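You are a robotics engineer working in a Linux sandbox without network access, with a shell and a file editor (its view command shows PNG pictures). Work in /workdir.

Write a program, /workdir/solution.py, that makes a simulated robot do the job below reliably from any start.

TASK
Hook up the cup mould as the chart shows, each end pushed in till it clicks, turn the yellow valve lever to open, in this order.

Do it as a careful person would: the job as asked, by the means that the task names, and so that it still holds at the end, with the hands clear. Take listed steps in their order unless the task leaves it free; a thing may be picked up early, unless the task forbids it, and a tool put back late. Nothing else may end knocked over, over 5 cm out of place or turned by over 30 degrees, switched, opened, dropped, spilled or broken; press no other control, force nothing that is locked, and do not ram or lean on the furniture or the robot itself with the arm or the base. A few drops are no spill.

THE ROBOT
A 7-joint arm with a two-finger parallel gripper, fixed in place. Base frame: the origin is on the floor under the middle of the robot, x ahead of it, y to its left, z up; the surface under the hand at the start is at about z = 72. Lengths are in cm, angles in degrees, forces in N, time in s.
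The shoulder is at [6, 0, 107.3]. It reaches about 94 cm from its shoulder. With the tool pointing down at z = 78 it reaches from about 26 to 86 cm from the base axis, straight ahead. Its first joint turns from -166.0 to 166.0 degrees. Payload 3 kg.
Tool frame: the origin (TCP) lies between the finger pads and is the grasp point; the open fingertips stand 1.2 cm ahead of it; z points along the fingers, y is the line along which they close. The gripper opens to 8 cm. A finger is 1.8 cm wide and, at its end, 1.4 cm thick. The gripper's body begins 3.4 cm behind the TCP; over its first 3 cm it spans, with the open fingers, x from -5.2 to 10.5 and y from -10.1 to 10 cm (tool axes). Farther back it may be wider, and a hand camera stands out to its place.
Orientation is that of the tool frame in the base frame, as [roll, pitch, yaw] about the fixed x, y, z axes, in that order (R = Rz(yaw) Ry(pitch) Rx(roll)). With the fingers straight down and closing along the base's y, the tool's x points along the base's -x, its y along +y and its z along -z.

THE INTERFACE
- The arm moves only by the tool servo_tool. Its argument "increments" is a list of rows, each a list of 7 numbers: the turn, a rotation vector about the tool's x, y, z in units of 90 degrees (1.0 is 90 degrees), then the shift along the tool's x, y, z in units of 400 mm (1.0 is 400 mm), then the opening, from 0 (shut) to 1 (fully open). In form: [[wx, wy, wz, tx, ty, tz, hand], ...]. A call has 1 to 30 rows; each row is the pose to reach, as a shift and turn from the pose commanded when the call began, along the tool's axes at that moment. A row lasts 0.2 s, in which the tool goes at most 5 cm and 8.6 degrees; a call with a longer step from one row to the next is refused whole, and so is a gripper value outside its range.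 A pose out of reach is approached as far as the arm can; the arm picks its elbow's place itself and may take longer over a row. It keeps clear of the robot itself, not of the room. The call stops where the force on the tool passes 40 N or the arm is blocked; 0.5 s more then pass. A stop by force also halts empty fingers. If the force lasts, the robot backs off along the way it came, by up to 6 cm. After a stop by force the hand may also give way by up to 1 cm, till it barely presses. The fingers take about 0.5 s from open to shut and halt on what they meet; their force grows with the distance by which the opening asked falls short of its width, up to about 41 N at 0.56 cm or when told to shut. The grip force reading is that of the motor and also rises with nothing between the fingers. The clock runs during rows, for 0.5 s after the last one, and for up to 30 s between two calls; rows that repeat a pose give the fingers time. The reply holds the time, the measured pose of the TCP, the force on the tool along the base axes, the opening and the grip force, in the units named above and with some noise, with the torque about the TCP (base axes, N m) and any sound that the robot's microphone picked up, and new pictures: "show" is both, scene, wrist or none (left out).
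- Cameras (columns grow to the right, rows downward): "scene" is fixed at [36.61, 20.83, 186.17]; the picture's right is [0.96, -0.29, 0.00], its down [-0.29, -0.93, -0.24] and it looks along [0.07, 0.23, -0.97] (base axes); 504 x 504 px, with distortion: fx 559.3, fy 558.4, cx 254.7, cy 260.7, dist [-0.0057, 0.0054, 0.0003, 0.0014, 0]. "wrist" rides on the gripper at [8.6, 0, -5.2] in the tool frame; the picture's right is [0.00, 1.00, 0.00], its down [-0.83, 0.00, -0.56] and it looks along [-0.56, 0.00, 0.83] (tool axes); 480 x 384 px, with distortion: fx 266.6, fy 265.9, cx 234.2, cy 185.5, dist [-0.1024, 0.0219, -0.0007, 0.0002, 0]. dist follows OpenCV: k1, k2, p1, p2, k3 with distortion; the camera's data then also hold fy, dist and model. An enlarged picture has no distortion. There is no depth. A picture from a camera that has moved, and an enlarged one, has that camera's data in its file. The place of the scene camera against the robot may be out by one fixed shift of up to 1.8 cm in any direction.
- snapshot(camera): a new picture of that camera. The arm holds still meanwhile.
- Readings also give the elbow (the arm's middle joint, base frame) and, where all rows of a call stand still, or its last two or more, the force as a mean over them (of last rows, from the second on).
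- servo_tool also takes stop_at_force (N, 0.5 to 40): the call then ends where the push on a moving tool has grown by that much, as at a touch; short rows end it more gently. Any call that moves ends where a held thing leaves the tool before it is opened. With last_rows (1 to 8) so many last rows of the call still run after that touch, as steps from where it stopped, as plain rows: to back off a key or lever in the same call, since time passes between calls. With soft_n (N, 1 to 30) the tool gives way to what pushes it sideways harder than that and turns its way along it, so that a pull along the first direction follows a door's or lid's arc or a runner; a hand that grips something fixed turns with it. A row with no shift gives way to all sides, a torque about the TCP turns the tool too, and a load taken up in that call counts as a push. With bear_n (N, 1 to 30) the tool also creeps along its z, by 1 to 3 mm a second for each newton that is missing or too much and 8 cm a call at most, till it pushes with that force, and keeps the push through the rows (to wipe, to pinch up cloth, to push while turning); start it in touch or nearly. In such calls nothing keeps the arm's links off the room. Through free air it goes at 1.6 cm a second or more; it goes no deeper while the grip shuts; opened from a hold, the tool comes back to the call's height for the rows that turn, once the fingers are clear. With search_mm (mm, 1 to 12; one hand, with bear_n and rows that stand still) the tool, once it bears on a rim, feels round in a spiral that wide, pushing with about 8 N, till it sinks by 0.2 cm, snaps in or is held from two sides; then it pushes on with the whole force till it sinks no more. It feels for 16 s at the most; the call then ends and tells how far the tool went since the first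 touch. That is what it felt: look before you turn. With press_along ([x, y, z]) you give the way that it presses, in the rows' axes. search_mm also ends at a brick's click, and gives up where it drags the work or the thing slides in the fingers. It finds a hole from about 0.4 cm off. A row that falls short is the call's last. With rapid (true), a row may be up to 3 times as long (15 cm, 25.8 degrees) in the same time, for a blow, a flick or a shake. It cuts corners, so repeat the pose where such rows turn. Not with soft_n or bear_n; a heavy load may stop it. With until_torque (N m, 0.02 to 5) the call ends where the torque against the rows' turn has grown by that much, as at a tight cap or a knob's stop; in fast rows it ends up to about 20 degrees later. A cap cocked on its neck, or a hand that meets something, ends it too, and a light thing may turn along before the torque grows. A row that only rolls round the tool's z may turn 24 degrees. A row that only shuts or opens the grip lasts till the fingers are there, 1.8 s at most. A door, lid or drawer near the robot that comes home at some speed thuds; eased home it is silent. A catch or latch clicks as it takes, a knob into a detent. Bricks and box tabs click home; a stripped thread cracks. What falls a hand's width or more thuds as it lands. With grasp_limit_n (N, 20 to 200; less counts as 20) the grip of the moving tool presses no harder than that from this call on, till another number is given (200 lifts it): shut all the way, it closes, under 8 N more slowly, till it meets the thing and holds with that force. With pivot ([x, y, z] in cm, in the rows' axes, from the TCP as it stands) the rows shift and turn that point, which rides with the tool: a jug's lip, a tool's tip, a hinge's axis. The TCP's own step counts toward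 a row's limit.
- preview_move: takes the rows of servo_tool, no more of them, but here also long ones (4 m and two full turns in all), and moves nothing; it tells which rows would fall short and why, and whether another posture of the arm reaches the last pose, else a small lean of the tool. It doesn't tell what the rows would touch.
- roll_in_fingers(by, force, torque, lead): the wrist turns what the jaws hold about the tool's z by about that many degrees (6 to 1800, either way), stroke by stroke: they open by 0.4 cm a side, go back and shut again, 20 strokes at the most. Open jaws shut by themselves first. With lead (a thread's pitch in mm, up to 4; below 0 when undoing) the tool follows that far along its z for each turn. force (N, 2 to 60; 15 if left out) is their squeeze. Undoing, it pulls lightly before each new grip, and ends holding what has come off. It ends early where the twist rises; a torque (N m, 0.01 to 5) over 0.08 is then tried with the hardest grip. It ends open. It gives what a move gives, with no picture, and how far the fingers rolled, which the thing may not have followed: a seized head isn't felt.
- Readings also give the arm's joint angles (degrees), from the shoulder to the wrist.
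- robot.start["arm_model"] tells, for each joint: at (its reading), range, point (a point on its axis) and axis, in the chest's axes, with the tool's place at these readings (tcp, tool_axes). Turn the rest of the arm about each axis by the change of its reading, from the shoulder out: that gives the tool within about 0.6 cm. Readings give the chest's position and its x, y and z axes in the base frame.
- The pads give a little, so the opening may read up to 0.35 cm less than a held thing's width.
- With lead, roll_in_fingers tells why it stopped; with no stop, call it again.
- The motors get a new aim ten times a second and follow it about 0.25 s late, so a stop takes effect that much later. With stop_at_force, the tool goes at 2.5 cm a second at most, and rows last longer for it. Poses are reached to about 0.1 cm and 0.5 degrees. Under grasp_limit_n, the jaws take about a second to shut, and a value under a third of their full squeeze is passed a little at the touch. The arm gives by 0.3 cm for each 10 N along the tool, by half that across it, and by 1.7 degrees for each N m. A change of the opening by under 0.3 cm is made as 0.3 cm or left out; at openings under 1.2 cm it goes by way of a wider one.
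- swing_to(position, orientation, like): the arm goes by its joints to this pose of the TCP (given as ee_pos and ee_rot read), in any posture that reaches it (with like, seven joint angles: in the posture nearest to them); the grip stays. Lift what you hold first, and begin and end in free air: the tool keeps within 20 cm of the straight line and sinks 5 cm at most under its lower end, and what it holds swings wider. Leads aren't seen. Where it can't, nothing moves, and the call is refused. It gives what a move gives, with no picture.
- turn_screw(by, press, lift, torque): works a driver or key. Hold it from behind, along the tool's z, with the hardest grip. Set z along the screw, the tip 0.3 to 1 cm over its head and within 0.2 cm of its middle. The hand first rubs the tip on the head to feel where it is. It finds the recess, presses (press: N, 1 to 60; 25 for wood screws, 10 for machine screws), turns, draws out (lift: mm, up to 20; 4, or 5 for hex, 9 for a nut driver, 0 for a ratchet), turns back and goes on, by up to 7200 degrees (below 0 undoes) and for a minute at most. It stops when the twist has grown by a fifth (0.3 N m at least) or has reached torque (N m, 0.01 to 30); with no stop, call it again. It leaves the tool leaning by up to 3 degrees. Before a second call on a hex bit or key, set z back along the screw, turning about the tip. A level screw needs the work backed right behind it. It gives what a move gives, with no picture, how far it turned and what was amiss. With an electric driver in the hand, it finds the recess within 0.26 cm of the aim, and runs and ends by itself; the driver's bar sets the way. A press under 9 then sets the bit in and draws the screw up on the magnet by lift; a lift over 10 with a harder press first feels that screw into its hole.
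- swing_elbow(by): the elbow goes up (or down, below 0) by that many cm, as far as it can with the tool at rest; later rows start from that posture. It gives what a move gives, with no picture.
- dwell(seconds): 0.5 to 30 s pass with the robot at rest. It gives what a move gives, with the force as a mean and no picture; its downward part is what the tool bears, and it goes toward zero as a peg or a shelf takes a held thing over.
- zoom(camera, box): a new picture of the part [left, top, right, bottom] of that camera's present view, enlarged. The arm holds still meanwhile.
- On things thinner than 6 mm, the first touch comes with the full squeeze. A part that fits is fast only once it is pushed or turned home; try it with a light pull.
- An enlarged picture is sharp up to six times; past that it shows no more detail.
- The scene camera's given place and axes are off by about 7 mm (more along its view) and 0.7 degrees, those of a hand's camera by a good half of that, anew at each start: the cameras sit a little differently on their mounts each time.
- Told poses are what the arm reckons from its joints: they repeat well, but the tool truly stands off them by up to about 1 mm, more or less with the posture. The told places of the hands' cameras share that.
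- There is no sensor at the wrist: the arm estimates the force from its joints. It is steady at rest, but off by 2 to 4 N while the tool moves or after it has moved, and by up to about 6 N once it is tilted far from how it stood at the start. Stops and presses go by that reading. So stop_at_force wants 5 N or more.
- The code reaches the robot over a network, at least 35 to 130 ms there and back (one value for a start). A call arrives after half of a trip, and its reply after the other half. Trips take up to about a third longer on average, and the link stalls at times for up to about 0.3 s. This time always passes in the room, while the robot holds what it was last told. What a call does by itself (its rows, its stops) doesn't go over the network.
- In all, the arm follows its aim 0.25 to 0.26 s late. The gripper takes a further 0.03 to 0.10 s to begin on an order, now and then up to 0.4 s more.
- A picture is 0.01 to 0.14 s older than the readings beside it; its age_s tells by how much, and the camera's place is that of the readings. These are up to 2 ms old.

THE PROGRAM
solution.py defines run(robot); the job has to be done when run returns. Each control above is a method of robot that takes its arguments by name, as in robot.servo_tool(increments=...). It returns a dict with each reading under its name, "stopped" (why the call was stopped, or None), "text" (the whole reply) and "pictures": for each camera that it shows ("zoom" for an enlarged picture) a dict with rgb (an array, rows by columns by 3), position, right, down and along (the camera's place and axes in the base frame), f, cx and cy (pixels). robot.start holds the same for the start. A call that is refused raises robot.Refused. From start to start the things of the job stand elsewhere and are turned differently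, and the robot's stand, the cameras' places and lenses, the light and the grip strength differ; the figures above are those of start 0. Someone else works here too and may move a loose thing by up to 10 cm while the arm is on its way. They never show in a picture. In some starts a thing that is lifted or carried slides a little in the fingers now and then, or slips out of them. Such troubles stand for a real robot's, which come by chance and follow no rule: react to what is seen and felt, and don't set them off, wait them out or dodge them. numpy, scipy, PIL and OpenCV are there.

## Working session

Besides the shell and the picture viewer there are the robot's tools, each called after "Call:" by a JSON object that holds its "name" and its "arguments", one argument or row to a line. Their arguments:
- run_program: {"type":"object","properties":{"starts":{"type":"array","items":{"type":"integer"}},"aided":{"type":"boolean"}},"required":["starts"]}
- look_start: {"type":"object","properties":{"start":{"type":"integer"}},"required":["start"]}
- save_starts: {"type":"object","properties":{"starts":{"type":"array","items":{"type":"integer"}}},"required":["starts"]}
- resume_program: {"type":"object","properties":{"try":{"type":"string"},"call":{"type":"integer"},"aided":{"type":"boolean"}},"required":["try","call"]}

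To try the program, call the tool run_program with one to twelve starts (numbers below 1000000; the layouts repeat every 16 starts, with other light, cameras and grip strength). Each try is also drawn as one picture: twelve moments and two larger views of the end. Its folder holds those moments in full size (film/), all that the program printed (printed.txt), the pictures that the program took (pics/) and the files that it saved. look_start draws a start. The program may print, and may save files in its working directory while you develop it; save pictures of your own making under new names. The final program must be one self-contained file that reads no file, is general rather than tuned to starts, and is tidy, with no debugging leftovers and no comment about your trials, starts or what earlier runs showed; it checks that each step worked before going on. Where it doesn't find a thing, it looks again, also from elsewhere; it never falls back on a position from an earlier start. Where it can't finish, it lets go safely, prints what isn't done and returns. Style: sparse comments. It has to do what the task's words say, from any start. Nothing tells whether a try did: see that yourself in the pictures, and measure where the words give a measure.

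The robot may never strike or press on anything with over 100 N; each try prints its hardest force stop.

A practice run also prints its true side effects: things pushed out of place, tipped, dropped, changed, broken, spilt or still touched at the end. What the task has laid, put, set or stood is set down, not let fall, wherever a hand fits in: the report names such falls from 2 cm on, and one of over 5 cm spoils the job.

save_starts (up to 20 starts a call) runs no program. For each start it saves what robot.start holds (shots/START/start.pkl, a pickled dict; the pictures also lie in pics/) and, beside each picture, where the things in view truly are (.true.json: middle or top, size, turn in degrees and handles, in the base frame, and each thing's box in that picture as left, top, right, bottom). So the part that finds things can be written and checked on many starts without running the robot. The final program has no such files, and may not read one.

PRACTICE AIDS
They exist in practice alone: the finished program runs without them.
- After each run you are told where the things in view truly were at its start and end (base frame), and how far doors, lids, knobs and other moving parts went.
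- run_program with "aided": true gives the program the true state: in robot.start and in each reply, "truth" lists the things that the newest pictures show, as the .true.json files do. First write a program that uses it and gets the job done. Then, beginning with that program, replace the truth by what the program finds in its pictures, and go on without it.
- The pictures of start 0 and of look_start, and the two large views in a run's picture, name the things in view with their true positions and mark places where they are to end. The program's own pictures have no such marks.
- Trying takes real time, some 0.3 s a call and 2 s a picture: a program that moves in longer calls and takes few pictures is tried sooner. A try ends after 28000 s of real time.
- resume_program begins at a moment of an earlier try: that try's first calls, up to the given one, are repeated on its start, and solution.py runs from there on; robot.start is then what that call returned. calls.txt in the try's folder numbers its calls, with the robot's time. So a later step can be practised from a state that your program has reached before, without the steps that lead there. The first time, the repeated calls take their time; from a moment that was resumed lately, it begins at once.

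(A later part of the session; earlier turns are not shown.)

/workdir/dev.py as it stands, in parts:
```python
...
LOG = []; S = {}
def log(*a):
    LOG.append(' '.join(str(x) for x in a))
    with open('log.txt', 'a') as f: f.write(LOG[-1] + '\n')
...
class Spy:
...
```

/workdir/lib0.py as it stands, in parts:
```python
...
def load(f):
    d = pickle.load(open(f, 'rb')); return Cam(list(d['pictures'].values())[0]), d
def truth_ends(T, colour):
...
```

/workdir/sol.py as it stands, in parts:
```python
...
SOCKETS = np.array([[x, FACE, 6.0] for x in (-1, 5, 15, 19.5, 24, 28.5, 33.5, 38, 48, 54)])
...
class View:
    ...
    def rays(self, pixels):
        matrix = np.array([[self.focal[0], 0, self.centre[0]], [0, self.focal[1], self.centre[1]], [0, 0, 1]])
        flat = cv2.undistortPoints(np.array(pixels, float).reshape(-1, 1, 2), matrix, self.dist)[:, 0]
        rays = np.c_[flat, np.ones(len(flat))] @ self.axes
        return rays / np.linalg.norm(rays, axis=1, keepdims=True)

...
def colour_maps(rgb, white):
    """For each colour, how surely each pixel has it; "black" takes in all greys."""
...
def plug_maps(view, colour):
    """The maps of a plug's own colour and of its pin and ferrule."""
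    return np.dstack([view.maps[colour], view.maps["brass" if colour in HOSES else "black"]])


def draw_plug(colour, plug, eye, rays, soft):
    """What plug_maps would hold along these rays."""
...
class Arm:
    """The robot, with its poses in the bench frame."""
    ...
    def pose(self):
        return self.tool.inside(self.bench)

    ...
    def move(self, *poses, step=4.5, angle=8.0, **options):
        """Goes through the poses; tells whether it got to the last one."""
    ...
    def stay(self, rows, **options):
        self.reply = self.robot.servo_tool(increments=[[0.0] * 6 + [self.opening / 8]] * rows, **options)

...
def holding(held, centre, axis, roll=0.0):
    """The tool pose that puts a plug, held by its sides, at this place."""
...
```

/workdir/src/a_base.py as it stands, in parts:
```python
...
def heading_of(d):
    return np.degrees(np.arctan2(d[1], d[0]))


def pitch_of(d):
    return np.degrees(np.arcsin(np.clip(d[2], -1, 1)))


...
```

```bash
cd /workdir && cut -c1-260 runs/014_start11/log.txt | head -90
```

```text
#10 bench True [35.74 70.52 71.96] [-0.05 -0.04  0.66 -0.15  0.08  0.29] shoulder [ 28.85 -70.89  35.34] {'black': [3, 5], 'red': [1, 4], 'blue': [0, 2], 'green': [7, 8], 'orange': [6, 9]}
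#16 t25 survey black (8,-9,0.8|-179|2.5) (34,-9,1.0|-0|2.4); red (-15,-13,0.8|176|3.7) (18,-15,0.8|-3|3.4); blue (22,-21,0.8|-1|3.5) (-11,-21,0.8|179|3.5); green (62,-13,0.8|3|3.4) (34,-15,0.9|-178|2.7); orange (71,-16,0.8|8|3.1) (36,-20,0.9|-173|2.5)
  #22 took black [ 7.73 -9.43  0.85] h-178 p-0 s0.67 ERR mm [ 0 -1 -1] deg 3 held [0. 1. 0.] tool z [ 0.04  0.26 -0.97] w 2.67 q [57, 44, 5, 111, -32, 12, 43]
  shifted black for black to [-8.76 -9.91  6.44]
#33 t52 survey black (17,-9,0.8|-1|2.5) (-9,-8,0.8|179|2.5); red (-15,-13,0.8|175|3.7) (18,-15,0.8|-4|3.4); blue (-11,-21,0.8|179|3.4) (22,-21,0.8|-0|3.3); green (62,-13,0.8|3|3.6) (34,-15,0.8|-176|3.3); orange (37,-20,0.8|-173|2.4) (71,-16,2.3|7|0.0)
  #39 took black [-9.09 -8.4   0.85] h179 p-0 s0.77 ERR mm [0 0 0] deg 1 held [-1.    0.    0.03] tool z [-0.02  0.   -1.  ] w 1.58 q [60, 62, 21, 77, -24, 45, -46]
  #42 in hand [ 0.08  0.01 -0.03] [ 0.   -0.01  0.04] s0.82 fit ERR mm [1 0 0] deg 3 | prior ERR mm [1 0 0] deg 0
   #44 servo_tool {'bear_n': 26, 'search_mm': 5} stopped in row 10: it sank and bears again, or is held from two sides; the commanded pose is now the measured  ['heard: snap'] F [-1.1, -0.6, -0.5] w 1.58 q [45, 43, 8, 101, -11, 35, 15]
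  #44 push black 19.5 True off [ 0.05 -0.09  0.02]
#51 t89 hanging black (19,-30,-2.2|-88|2.4) [ 19.1  -29.6   -2.23] h-88 p-30 s2.41ERR mm [-5  3 -4] deg 2
  #57 took black [ 19.61 -29.79  -1.83] h-90 p-32 s0.89 ERR mm [0 0 0] deg 1 held [0.93 0.   0.37] tool z [-0.    0.14 -0.99] w 1.58 q [67, 36, -14, 148, -28, -16, 39]
  #60 in hand [ 0.06 -0.01 -0.11] [ 0.04  0.01 -0.11] s0.81 fit ERR mm [ 1 -1 -1] deg 7 | prior ERR mm [ 1 -1  0] deg 2
   #62 servo_tool {'bear_n': 26, 'search_mm': 5} stopped in row 10: it sank and bears again, or is held from two sides; the commanded pose is now the measured  [] F [-0.4, -0.7, -0.3] w 1.58 q [11, 46, 33, 109, -57, 24, -142]
  #65 in hand [ 6.17 -0.01 -2.6 ] [ 0.01 -0.01 -0.03] s0.57 fit ERR mm [ 63  -1 -26] deg 7 | prior ERR mm [ 1 -1  0] deg 6
  #69 push black 28.5 True off [-0.53 -1.78 -3.32]
#78 t167 survey red (-15,-13,0.8|175|3.4) (18,-15,0.8|-3|3.4); blue (22,-21,0.8|-1|3.5) (-11,-20,0.8|179|3.5); green (59,-13,0.8|19|3.6) (32,-23,0.8|-162|2.4); orange (71,-16,0.8|8|3.3) (37,-22,0.8|-162|2.8)
  #84 took red [-15.47 -12.68   0.85] h176 p-0 s0.88 ERR mm [0 0 0] deg 1 held [-0.98  0.    0.21] tool z [-0.2   0.02 -0.98] w 1.58 q [49, 68, 39, 82, -43, 38, -31]
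  #87 in hand [-0.04  0.03 -0.03] [-0.   -0.01 -0.01] s0.98 fit ERR mm [0 1 0] deg 1 | prior ERR mm [0 0 0] deg 0
   #89 servo_tool {'bear_n': 26, 'search_mm': 5} stopped in row 10: it sank and bears again, or is held from two sides; the commanded pose is now the measured  ['heard: snap'] F [-4.4, -2.4, 0.7] w 1.58 q [40, 50, 27, 96, -44, 34, 48]
  #89 push red 5.0 True off [ 0.04 -0.03  0.07]
#96 t206 hanging red (5,-33,-8.0|-89|4.2) [  5.28 -33.31  -7.97] h-89 p-58 s4.17ERR mm [0 0 1] deg 1
  #102 took red [  5.27 -33.32  -8.  ] h-89 p-58 s1.00 ERR mm [0 0 1] deg 1 held [0.93 0.   0.37] tool z [-0.01  0.59 -0.81] w 1.58 q [1, 85, 52, 140, -156, 73, 115]
  #105 in hand [-0.13  0.01  0.22] [ 0.02  0.01 -0.07] s0.89 fit ERR mm [-2  0  2] deg 4 | prior ERR mm [-1  0  0] deg 2
   #107 servo_tool {'bear_n': 26, 'search_mm': 5} stopped in row 10: it sank and bears again, or is held from two sides; the commanded pose is now the measured  [] F [-0.9, 0.1, -0.1] w 1.58 q [-14, 81, 72, 108, -100, 59, -128]
  #110 in hand [-0.79 -0.02  0.4 ] [-0.02 -0.    0.05] s0.80 fit ERR mm [-10   0   6] deg 1 | prior ERR mm [-2  0  2] deg 3
  #114 in hand [ 0.2   0.02 -0.11] [-0.    0.    0.01] s0.96 fit ERR mm [-8  0  5] deg 2 | prior ERR mm [-10  -1   6] deg 2
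   #116 servo_tool {'bear_n': 26, 'search_mm': 5} stopped in row 10: it sank and bears again, or is held from two sides; the commanded pose is now the measured  ['heard: snap'] F [-1.5, -2.2, 0.4] w 1.58 q [-12, 77, 68, 108, -102, 52, -124]
  #116 push red 24.0 True off [ 0.05 -0.1   0.12]
#125 t285 survey blue (-11,-21,0.8|179|3.5) (22,-21,0.8|-1|3.1); green (59,-13,0.8|19|3.7) (32,-23,0.8|-162|2.9); orange (71,-16,0.8|8|3.2) (37,-22,0.8|-162|2.9)
  #131 took blue [-11.06 -20.5    0.85] h179 p-0 s0.85 ERR mm [-1  0  0] deg 3 held [-0.98  0.    0.21] tool z [-0.25  0.   -0.97] w 1.58 q [22, 82, 66, 102, -84, 53, -14]
  #134 in hand [-0.1   0.05  0.05] [-0.01 -0.   -0.07] s0.95 fit ERR mm [-2  0  1] deg 2 | prior ERR mm [-1  0  0] deg 5
   #136 servo_tool {'bear_n': 26, 'search_mm': 5} stopped in row 10: it sank and bears again, or is held from two sides; the commanded pose is now the measured  ['heard: snap'] F [-1.9, -1.0, -0.6] w 1.58 q [28, 71, 58, 83, -70, 59, 58]
  #136 push blue -1.0 True off [0.05 0.03 0.05]
#143 t324 hanging blue (-1,-33,-6.9|-91|3.5) [ -0.78 -33.09  -6.89] h-91 p-54 s3.50ERR mm [-1  0  1] deg 1
  #149 took blue [ -0.76 -33.09  -6.92] h-90 p-54 s0.99 ERR mm [-1  0  0] deg 1 held [0.93 0.   0.37] tool z [ 0.01  0.53 -0.85] w 1.58 q [13, 83, 56, 134, -142, 74, 118]
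  #152 in hand [-0.08 -0.    0.18] [ 0.03  0.01 -0.09] s0.94 fit ERR mm [-1  0  2] deg 1 | prior ERR mm [0 0 1] deg 5
   #154 servo_tool {'bear_n': 26, 'search_mm': 5} stopped in row 10: it sank and bears again, or is held from two sides; the commanded pose is now the measured  ['heard: snap'] F [3.6, 8.3, -2.9] w 1.58 q [-3, 82, 73, 103, -100, 63, -122]
  #154 push blue 15.0 True off [ 0.04 -0.26  0.09]
#163 t368 survey green (59,-13,0.8|19|3.6) (32,-23,0.8|-161|2.7); orange (71,-16,0.8|8|3.1) (37,-22,0.8|-162|3.0)
   #168 servo_tool {'stop_at_force': 10} stopped in row 8: the force on the tool changed by as much as was asked; the commanded pose now lies on the ro [] F [1.2, -0.1, 3.0] w 2.67 q [-40, 82, 70, 127, -84, 64, -71]
  TROUBLE in take the green plug wasn't gripped
  TROUBLE in plug_in the green plug wasn't gripped
#177 t391 survey green (32,-23,0.9|-161|3.9) (59,-13,0.8|20|3.0); orange (37,-22,0.8|-162|3.0) (71,-16,0.8|7|2.3)
   #182 servo_tool {'stop_at_force': 10} stopped in row 9: the force on the tool changed by as much as was asked; the commanded pose now lies on the ro [] F [-0.4, 1.2, 1.4] w 2.76 q [-39, 80, 69, 127, -83, 63, -71]
  TROUBLE in take the green plug wasn't gripped
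  TROUBLE in plug_in the green plug wasn't gripped
#191 t413 survey green (59,-13,0.8|20|3.4) (32,-23,0.8|-161|2.9); orange (37,-22,0.8|-162|3.4) (71,-16,0.8|8|3.1)
   #196 servo_tool {'stop_at_force': 10} stopped in row 9: the force on the tool changed by as much as was asked; the commanded pose now lies on the ro [] F [0.5, 0.7, 4.3] w 2.67 q [-39, 79, 69, 127, -82, 62, -72]
  TROUBLE in take the green plug wasn't gripped
  TROUBLE in plug_in the green plug wasn't gripped
#205 t437 survey green (59,-13,0.8|19|3.3) (32,-23,0.8|-161|2.8); orange (37,-22,0.8|-162|2.9) (71,-16,0.8|8|2.2)
   #210 servo_tool {'stop_at_force': 10} stopped in row 9: the force on the tool changed by as much as was asked; the commanded pose now lies on the ro [] F [-0.4, -0.7, 2.0] w 2.67 q [-38, 77, 68, 127, -80, 60, -72]
  TROUBLE in take the green plug wasn't gripped
  TROUBLE in plug_in the green plug wasn't gripped
#219 t460 survey green (59,-13,0.8|20|3.4) (32,-23,0.9|-161|3.4); orange (37,-22,0.8|-162|2.8) (71,-16,0.8|7|2.5)
   #224 servo_tool {'stop_at_force': 10} stopped in row 8: the force on the tool changed by as much as was asked; the commanded pose now lies on the ro [] F [-2.5, 1.0, 3.9] w 2.7 q [-38, 76, 67, 127, -80, 59, -72]
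  TROUBLE in take the green plug wasn't gripped
  TROUBLE in plug_in the green plug wasn't gripped
#233 t483 survey green (59,-13,0.8|19|3.3) (32,-23,0.8|-160|3.2); orange (71,-16,0.8|8|3.1) (37,-22,0.8|-162|3.0)
   #238 servo_tool {'stop_at_force': 10} stopped in row 9: the force on the tool changed by as much as was asked; the commanded pose now lies on the ro [] F [-1.5, 1.3, 2.9] w 2.67 q [-37, 75, 67, 127, -79, 59, -73]
  TROUBLE in take the green plug wasn't gripped
  TROUBLE in plug_in the green plug wasn't gripped
#247 t505 survey green (59,-13,0.8|19|3.5) (32,-23,0.8|-161|2.8); orange (71,-16,0.8|8|3.1) (37,-22,0.8|-161|3.0)
   #252 servo_tool {'stop_at_force': 10} stopped in row 8: the force on the tool changed by as much as was asked; the commanded pose now lies on the ro [] F [-1.7, 0.9, 3.0] w 2.67 q [-37, 74, 66, 127, -78, 58, -73]
  TROUBLE in take the green plug wasn't gripped
  TROUBLE in plug_in the green plug wasn't gripped
#261 t527 survey green (32,-23,0.9|-160|3.8) (59,-13,0.8|20|3.5); orange (37,-22,0.8|-161|2.9) (71,-16,0.8|7|2.3)
   #266 servo_tool {'stop_at_force': 10} stopped in row 9: the force on the tool changed by as much as was asked; the commanded pose now lies on the ro [] F [0.7, 1.0, 2.9] w 2.67 q [-37, 74, 66, 127, -78, 58, -74]
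  TROUBLE in take the green plug wasn't gripped
  TROUBLE in plug_in the green plug wasn't gripped
#275 t550 survey green (59,-13,0.8|20|3.4) (32,-23,0.8|-159|2.9); orange (37,-22,0.8|-161|3.5) (71,-16,0.8|8|2.9)
   #280 servo_tool {'stop_at_force': 10} stopped in row 9: the force on the tool changed by as much as was asked; the commanded pose now lies on the ro [] F [-1.3, -0.2, 1.9] w 2.76 q [-36, 73, 66, 128, -78, 57, -74]
  TROUBLE in take the green plug wasn't gripped
  TROUBLE in plug_in the green plug wasn't gripped
#289 t572 survey green (59,-13,0.8|19|3.4) (32,-23,0.8|-159|3.0); orange (71,-16,0.8|8|3.0) (37,-22,0.8|-162|2.9)
  #295 took orange [ 70.89 -15.75   0.85] h7 p-0 s0.95 ERR mm [ 0  0 -1] deg 3 held [-0.98  0.    0.21] tool z [ 0.18  0.03 -0.98] w 1.58 q [-17, 57, 29, 92, -56, 38, 83]
  #298 in hand [-0.47  0.05  0.2 ] [-0.02 -0.   -0.1 ] s1.00 fit ERR mm [-4  0  3] deg 2 | prior ERR mm [1 0 1] deg 7
   #300 servo_tool {'bear_n': 26, 'search_mm': 5} stopped in row 10: it sank and bears again, or is held from two sides; the commanded pose is now the measured  ['heard: snap'] F [-2.0, -1.8, -0.4] w 1.58 q [-13, 61, 46, 89, -52, 48, 5]
  #300 push orange 54.0 True off [ 0.07 -0.05  0.03]
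#309 t610 survey green (59,-13,0.8|19|3.5) (32,-23,0.8|-159|2.8); orange (38,-19,1.0|136|3.0)
  #315 took orange [ 38.27 -18.61   0.85] h136 p-0 s0.84 ERR mm [ 0 -1 -1] deg 4 held [0. 1. 0.] tool z [ 0.19  0.17 -0.97] w 2.7 q [5, 37, 24, 127, -80, 20, 99]
  shifted orange for orange to [ 29.78 -20.79   6.45]
#326 t637 survey green (33,-25,0.9|-150|3.7) (59,-13,0.8|22|2.9); orange (29,-20,0.9|179|3.2)
   #331 servo_tool {'stop_at_force': 10} stopped in row 9: the force on the tool changed by as much as was asked; the commanded pose now lies on the ro [] F [0.4, 0.8, 5.0] w 2.7 q [-23, 62, 57, 124, -69, 41, -52]
  TROUBLE in take the orange plug wasn't gripped
  TROUBLE in plug_in the orange plug wasn't gripped
#340 t659 survey green (33,-26,0.9|-150|3.7) (59,-13,0.8|22|3.1); orange (29,-20,0.8|179|2.8)
   #345 servo_tool {'stop_at_force': 10} stopped in row 10: the force on the tool changed by as much as was asked; the commanded pose now lies on the r [] F [-0.8, -1.2, 2.0] w 2.67 q [-24, 64, 58, 124, -70, 42, -53]
  TROUBLE in take the orange plug wasn't gripped
  TROUBLE in plug_in the orange plug wasn't gripped
```

```bash
cd /workdir && sed -n '58,70p;165,170p;328,333p' runs/014_start11/calls.txt | cut -c1-330; cut -c1-220 runs/014_start11/log.txt | sed -n '91,135p'
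```

```text
58 106.6 s servo_tool
59 111.1 s servo_tool
60 111.2 s snapshot
61 112.5 s servo_tool
62 118.4 s servo_tool
63 121.0 s servo_tool
64 122.4 s servo_tool
65 122.5 s snapshot
66 125.1 s servo_tool
67 147.9 s servo_tool
68 150.6 s servo_tool
69 152.6 s servo_tool
70 153.8 s servo_tool
165 374.2 s servo_tool
166 374.3 s snapshot
167 376.0 s servo_tool
168 378.2 s servo_tool
169 379.4 s servo_tool
170 380.8 s servo_tool
328 641.9 s servo_tool
329 642.0 s snapshot
330 643.9 s servo_tool
331 646.3 s servo_tool
332 647.5 s servo_tool
333 648.9 s servo_tool
#354 t681 survey green (59,-13,0.8|23|3.4) (33,-26,0.9|-149|3.1); orange (29,-20,0.8|179|3.1)
  #360 took orange [ 29.1  -19.49   0.85] h179 p-0 s0.85 ERR mm [-1  0 -1] deg 1 held [-0.98  0.    0.21] tool z [-0.22  0.01 -0.97] w 1.58 q [-24, 65, 57, 124, -72, 42, -51]
  #362 in hand [-0.37  0.04  0.07] [-0.01  0.01 -0.04] s1.00 fit ERR mm [-4  1  1] deg 3 | prior ERR mm [0 1 0] deg 2
   #364 servo_tool {'bear_n': 26, 'search_mm': 5} stopped in row 10: it sank and bears again, or is held from two sides; the commanded pose is now the measured  ['heard: snap'] F [-2.2, -0.9, -1.0] w 1.58 q [-4, 56, 48, 
  #364 push orange 33.5 True off [0.02 0.24 0.09]
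  seat black [19.49 -4.77  5.99] h91 p-1 s0.76
  seat black [28.53 -5.01  5.89] h90 p-4 s0.05
  seat red [ 5.01 -4.74  6.  ] h93 p-2 s0.97
  seat red [23.96 -4.7   6.  ] h89 p-1 s0.98
  seat blue [-0.99 -4.7   5.98] h91 p-1 s0.95
  seat blue [14.98 -4.81  6.09] h89 p-2 s0.96
  seat orange [33.51 -4.59  6.15] h90 p2 s0.97
  seat orange [54.03 -4.54  6.03] h91 p1 s1.00
#375 check [0, 1, 2, 3, 4, 6, 9]
#379 t722 hanging 
#385 t732 survey black (33,-24,0.9|-15|2.3); green (59,-13,0.8|22|3.0) (33,-26,0.9|-149|2.9)
  #391 took black [ 32.66 -23.76   0.85] h-17 p-0 s0.76 ERR mm [ 1  6 -1] deg 3 held [-0. -1. -0.] tool z [-0.1  -0.24 -0.97] w 2.67 q [-12, 48, 48, 125, -48, 47, 42]
  shifted black for black to [ 34.55 -19.03   6.39]
#400 t756 hanging black (25,-28,-2.0|-58|1.8) [ 24.7 -28.4  -2. ] h-58 p-37 s1.76ERR mm [-6  3 -7] deg 9
  TROUBLE in take the black plug is no longer where it was
  TROUBLE in plug_in the black plug is no longer where it was
#407 t772 hanging black (18,-19,-5.5|-58|1.2) [ 17.83 -19.34  -5.54] h-58 p-48 s1.17ERR mm [-75  94 -43] deg 20
  TROUBLE in shift there is no way to move the black line
  TROUBLE in plug_in there is no way to move the black line
#411 t784 hanging black (16,-19,-7.6|-56|0.8) [ 16.29 -19.1   -7.56] h-56 p-44 s0.83ERR mm [-90  96 -63] deg 16
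  TROUBLE in shift there is no way to move the black line
  TROUBLE in plug_in there is no way to move the black line
#415 t795 hanging black (25,-28,-2.1|-58|1.7) [ 24.56 -28.32  -2.13] h-58 p-37 s1.72ERR mm [-7  4 -9] deg 9
  TROUBLE in take the black plug is no longer where it was
  TROUBLE in plug_in the black plug is no longer where it was
#422 t810 hanging 
#428 t821 survey green (59,-13,0.8|24|2.9) (33,-25,0.4|-156|0.0)
  TROUBLE in plug_in no free black plug was found
#432 t830 hanging black (25,-28,-1.6|-57|1.3) [ 24.98 -28.47  -1.63] h-57 p-40 s1.30ERR mm [-3  3 -4] deg 12
  #438 took black [ 25.31 -28.75  -1.22] h-54 p-27 s0.85 ERR mm [-1 -1  0] deg 1 held [0.93 0.   0.37] tool z [ 0.48  0.47 -0.74] w 1.58 q [10, 47, 45, 141, -112, 69, 88]
  #441 in hand [0.05 0.01 0.05] [ 0.03  0.01 -0.08] s0.82 fit ERR mm [1 0 0] deg 6 | prior ERR mm [0 0 0] deg 0
   #443 servo_tool {'bear_n': 26, 'search_mm': 5} stopped in row 10: it sank and bears again, or is held from two sides; the commanded pose is now the measured  [] F [-1.7, -2.0, -0.7] w 1.58 q [-10, 64, 58, 108, -85, 42
  #446 in hand [-0.19 -0.    0.12] [ 0. -0. -0.] s0.60 fit ERR mm [-1  0  0] deg 5 | prior ERR mm [ 1  0 -1] deg 5
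   #448 servo_tool {'bear_n': 26, 'search_mm': 5} stopped in row 10: it sank and bears again, or is held from two sides; the commanded pose is now the measured  [] F [-1.7, -1.4, 1.3] w 1.58 q [-10, 64, 58, 108, -84, 42,
  #451 in hand [-0.06 -0.02  0.03] [-0.  0.  0.] s0.57 fit ERR mm [-2  0  2] deg 3 | prior ERR mm [-2  0  2] deg 3
   #453 servo_tool {'bear_n': 26, 'search_mm': 5} stopped in row 10: it sank and bears again, or is held from two sides; the commanded pose is now the measured  [] F [-1.0, -0.6, 0.3] w 1.58 q [-9, 63, 57, 108, -84, 41, 
  #456 in hand [0. 0. 0.] [0. 0. 0.] s0.57 fit ERR mm [-2  0  2] deg 3 | prior ERR mm [-2  0  2] deg 3
   #458 servo_tool {'bear_n': 26, 'search_mm': 5} stopped in row 10: it sank and bears again, or is held from two sides; the commanded pose is now the measured  [] F [-2.2, -2.5, -0.9] w 1.58 q [-8, 62, 56, 107, -82, 41,
  #460 push black 28.5 False off [ 0.02 -1.34  0.17]
  TROUBLE in plug_in the black plug didn't go in
```

View /workdir/runs/014_start11/film.png

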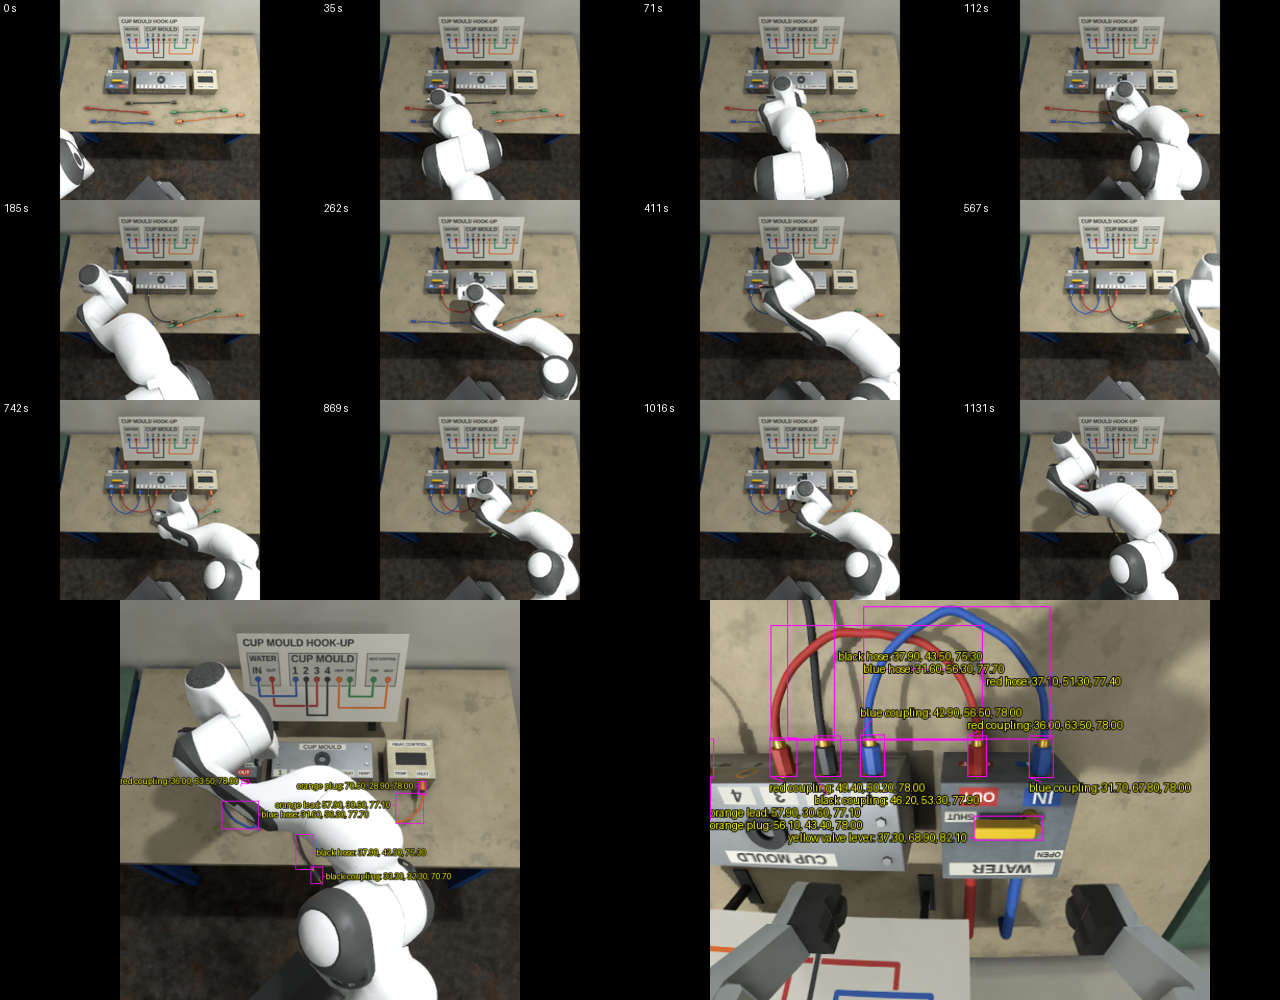

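```bash
cd /workdir && cat > solution.py <<'E'
import sys
sys.path.insert(0, '/workdir')
from dev import *
def run(robot):
    (c, h, views, white, tool), bench, T, filled, sockets, sh = pickle.load(open('/workdir/runs/014_start11/060_hand.pkl', 'rb'))
    arm = Arm(Spy(robot), bench); arm.opening = 0
    s = SOCKETS[5]
    def tr():
        T = robot.snapshot(camera='wrist')['truth']
        E = [((c - bench.origin) @ bench.axes, d @ bench.axes) for c, d in truth_ends(T, 'black')]
        c, d = max(E, key=lambda e: e[0][0]); return 'true %s p%.0f h%.0f' % (c - s, pitch_of(d), heading_of(d))
    print(tr(), arm.pose.origin + arm.pose.axes @ h.centre - s)
    for dx, dz in ((0, -0.45), (0, 0.45), (0, -0.3), (0, 0.3), (0.3, 0), (-0.3, 0), (0, -0.15), (0, 0.15), (0, 0)):
        o = np.array([dx, 0, dz])
        arm.move(holding(h, s - 2.9 * Y + o, Y), step=0.5)
        f0 = np.array(arm.reply['ft_force'])
        arm.move(holding(h, s - 1.7 * Y + o, Y), step=0.2, stop_at_force=8)
        print(dx, dz, arm.pose.origin + arm.pose.axes @ h.centre - s, f0 @ bench.axes, np.array(arm.reply['ft_force']) @ bench.axes, bool(arm.reply['stopped']), tr())
        arm.move(holding(h, s - 2.9 * Y + o, Y), step=0.5)
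    arm.stay(10, bear_n=26, press_along=arm.pose.axes[1].tolist(), search_mm=5)
    print(arm.reply['text'][:900]); print(tr())
E
sed -i 's/^def log(\*a):/def log(*a):/' dev.py
```

```text
(no output)
```

Call:
{"name": "resume_program", "arguments": {
  "try": "014_start11",
  "call": 60,
  "aided": true
}}

```text
start 11: the program ran to its end; ended at 155 s after 39 calls; force stops 0; side effects: hk black line b is still touched; picture: runs/015_start11/film.png
truly, at the start (base frame, cm): red hose middle [26.8, 59.8, 72.5]; red coupling middle [15.9, 72.5, 72.8], turned 103.0 degrees; red coupling middle [37.8, 47.0, 72.8], turned -45.0 degrees; blue hose middle [24.8, 52.0, 72.5]; blue coupling middle [13.5, 63.8, 72.8], turned -157.0 degrees; blue coupling middle [36.2, 40.3, 72.8], turned -92.0 degrees; black hose middle [44.2, 49.2, 72.6]; black coupling middle [34.6, 58.4, 72.8], turned -43.0 degrees; black coupling middle [53.8, 40.0, 72.8], turned 136.0 degrees; green lead middle [59.8, 26.6, 72.5]; green plug middle [49.2, 36.2, 72.8], turned 37.0 degrees; green plug middle [70.4, 17.1, 72.8], turned 56.0 degrees; orange lead middle [61.1, 19.9, 72.4]; orange plug middle [47.5, 30.5, 72.8], turned 49.0 degrees; orange plug middle [74.7, 9.2, 72.8], turned 58.0 degrees; yellow valve lever middle [37.3, 68.9, 82.1], turned to 0.0 degrees (shut 0.0, open 90.0)
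truly, at the end (base frame, cm): red hose middle [26.8, 59.8, 72.5]; red coupling middle [15.9, 72.5, 72.8], turned 103.0 degrees; red coupling middle [37.8, 47.0, 72.8], turned -45.0 degrees; blue hose middle [24.8, 52.0, 72.5]; blue coupling middle [13.5, 63.8, 72.8], turned -157.0 degrees; blue coupling middle [36.2, 40.3, 72.8], turned -92.0 degrees; black hose middle [44.3, 45.1, 77.7]; black coupling middle [46.2, 53.3, 78.0], turned -127.0 degrees; black coupling middle [52.6, 47.0, 78.0], turned 26.0 degrees; green lead middle [59.8, 26.6, 72.5]; green plug middle [49.2, 36.2, 72.8], turned 37.0 degrees; green plug middle [70.4, 17.1, 72.8], turned 56.0 degrees; orange lead middle [61.1, 19.9, 72.4]; orange plug middle [74.7, 9.2, 72.8], turned 58.0 degrees; yellow valve lever middle [37.3, 68.9, 82.1], turned to 0.0 degrees (shut 0.0, open 90.0)
truly, parts that move: yellow valve lever turns from 0 (shut) to 90 (open) degrees: 0 at the start, 0 to 0 on the way, 0 at the end
true [ 0.05 -3.37 -0.06] p0 h90 [ 0.01 -3.33 -0.06]
0 -0.45 [-0.02 -2.46 -0.51] [ 0.21  1.2  -0.3 ] [-0.85  0.99 -1.5 ] True true [ 0.05 -2.52 -0.56] p0 h88
0 0.45 [ 0.05 -2.31  0.25] [ 0.71  0.57 -2.3 ] [ 1.27 -0.99 -1.9 ] True true [ 0.05 -2.38  0.24] p0 h92
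0 -0.3 [-0.03 -2.46 -0.33] [0.92 0.07 0.  ] [ 0.21 -1.63  0.3 ] True true [ 0.05 -2.52 -0.36] p0 h88
0 0.3 [ 0.03 -1.98  0.1 ] [ 0.35 -0.64 -0.6 ] [ 0.36 -7.14 -2.2 ] False true [ 0.05 -2.09  0.14] p0 h90
0.3 0 [ 0.16 -2.29  0.02] [-0.92  0.64  1.4 ] [-2.05  0.78  2.1 ] True true [ 0.19 -2.38  0.04] p0 h90
-0.3 0 [-0.15 -2.3   0.08] [-0.28  1.7   0.8 ] [ 0.85 -0.71 -0.1 ] True true [-0.09 -2.38  0.04] p-3 h90
0 -0.15 [ 0.   -2.27  0.03] [-1.41  1.7  -1.2 ] [-0.92 -1.06  0.4 ] True true [ 0.05 -2.38  0.04] p0 h90
0 0.15 [ 0.03 -2.08  0.06] [-0.85  1.56 -1.  ] [-1.34 -1.49 -1.2 ] True true [ 0.05 -2.09  0.04] p-2 h92
0 0 [ 0.05 -2.12  0.09] [-0.14  0.99 -1.6 ] [ 0.14 -1.13 -1.4 ] True true [ 0.05 -2.23  0.04] p-3 h90
clock: 154.4
ee_pos: [52.21, 46.63, 78.5]
ee_rot: [179.8, -21.4, 45.1]
ft_force: [1.5, 0.5, -0.2]
mean force: [-4.89, -5.76, 0.97]
wrist_torque: [0.05, -0.08, -0.04]
gripper_width: 1.58
grip_force: 40.6
joint angles: [14.6, 45.8, 26.8, 109.4, -65.7, 15.1, -132.3]
elbow: [31.99, 10.59, 124.02]
joints allow a turn about the tool's z of: [350.0, -80.0]
the tool went since the first touch: [0.75, 0.73, 0.05]
chest position: [0.01, -0.0, 107.3]
chest axes: [[1.0, 0.0, 0.0], [0.0, 1.0, 0.0], [0.0, 0.0, 1.0]]
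heard: snap
stopped in row 10: it sank and bears again, or is held from two sides; the commanded pose is now the measured one
true [ 0.05 -1.1   0.04] p-2 h92
```

```bash
cd /workdir && cat > tmp/t_hand.py <<'E'
import sys,glob,pickle; sys.path[:0]=['/workdir']
from sol import *
from lib0 import truth_ends
np.set_printoptions(precision=2,suppress=True,linewidth=200)
out=[]
for f in sys.argv[1:]:
    (c,h,views,white,tool),bench,T,*_=pickle.load(open(f,'rb')); v=views[0]; v.maps=colour_maps(v.rgb,white)
    x0,y0,W,H=160,224,160,160
    px=np.stack(np.meshgrid(np.arange(x0,x0+W),np.arange(y0,y0+H)),-1).reshape(-1,2)
    d=draw_plug(c,h,v.place,v.rays(px),0.03).reshape(H,W,2)
    a=v.rgb[y0:y0+H,x0:x0+W].copy(); m=plug_maps(v,c)[y0:y0+H,x0:x0+W]
    b=(np.dstack([m[...,0],m[...,1],m[...,1]*0])*255).astype(np.uint8)
    col=[]
    for im in (a,b):
        im=cv2.resize(im,None,fx=2,fy=2,interpolation=cv2.INTER_CUBIC)
        for k in (0,1):
            cs,_=cv2.findContours((cv2.resize(d[...,k],None,fx=2,fy=2)>.5).astype(np.uint8),cv2.RETR_LIST,cv2.CHAIN_APPROX_NONE); cv2.drawContours(im,cs,-1,(255,255,255),1)
        col.append(im)
    out.append(np.vstack(col))
cv2.imwrite('/workdir/tmp/m.png',np.hstack(out)[:,:,::-1])
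E
python tmp/t_hand.py runs/014_start11/{042,060,087,105,152,298}_hand.pkl
```

```text
(no output)
```

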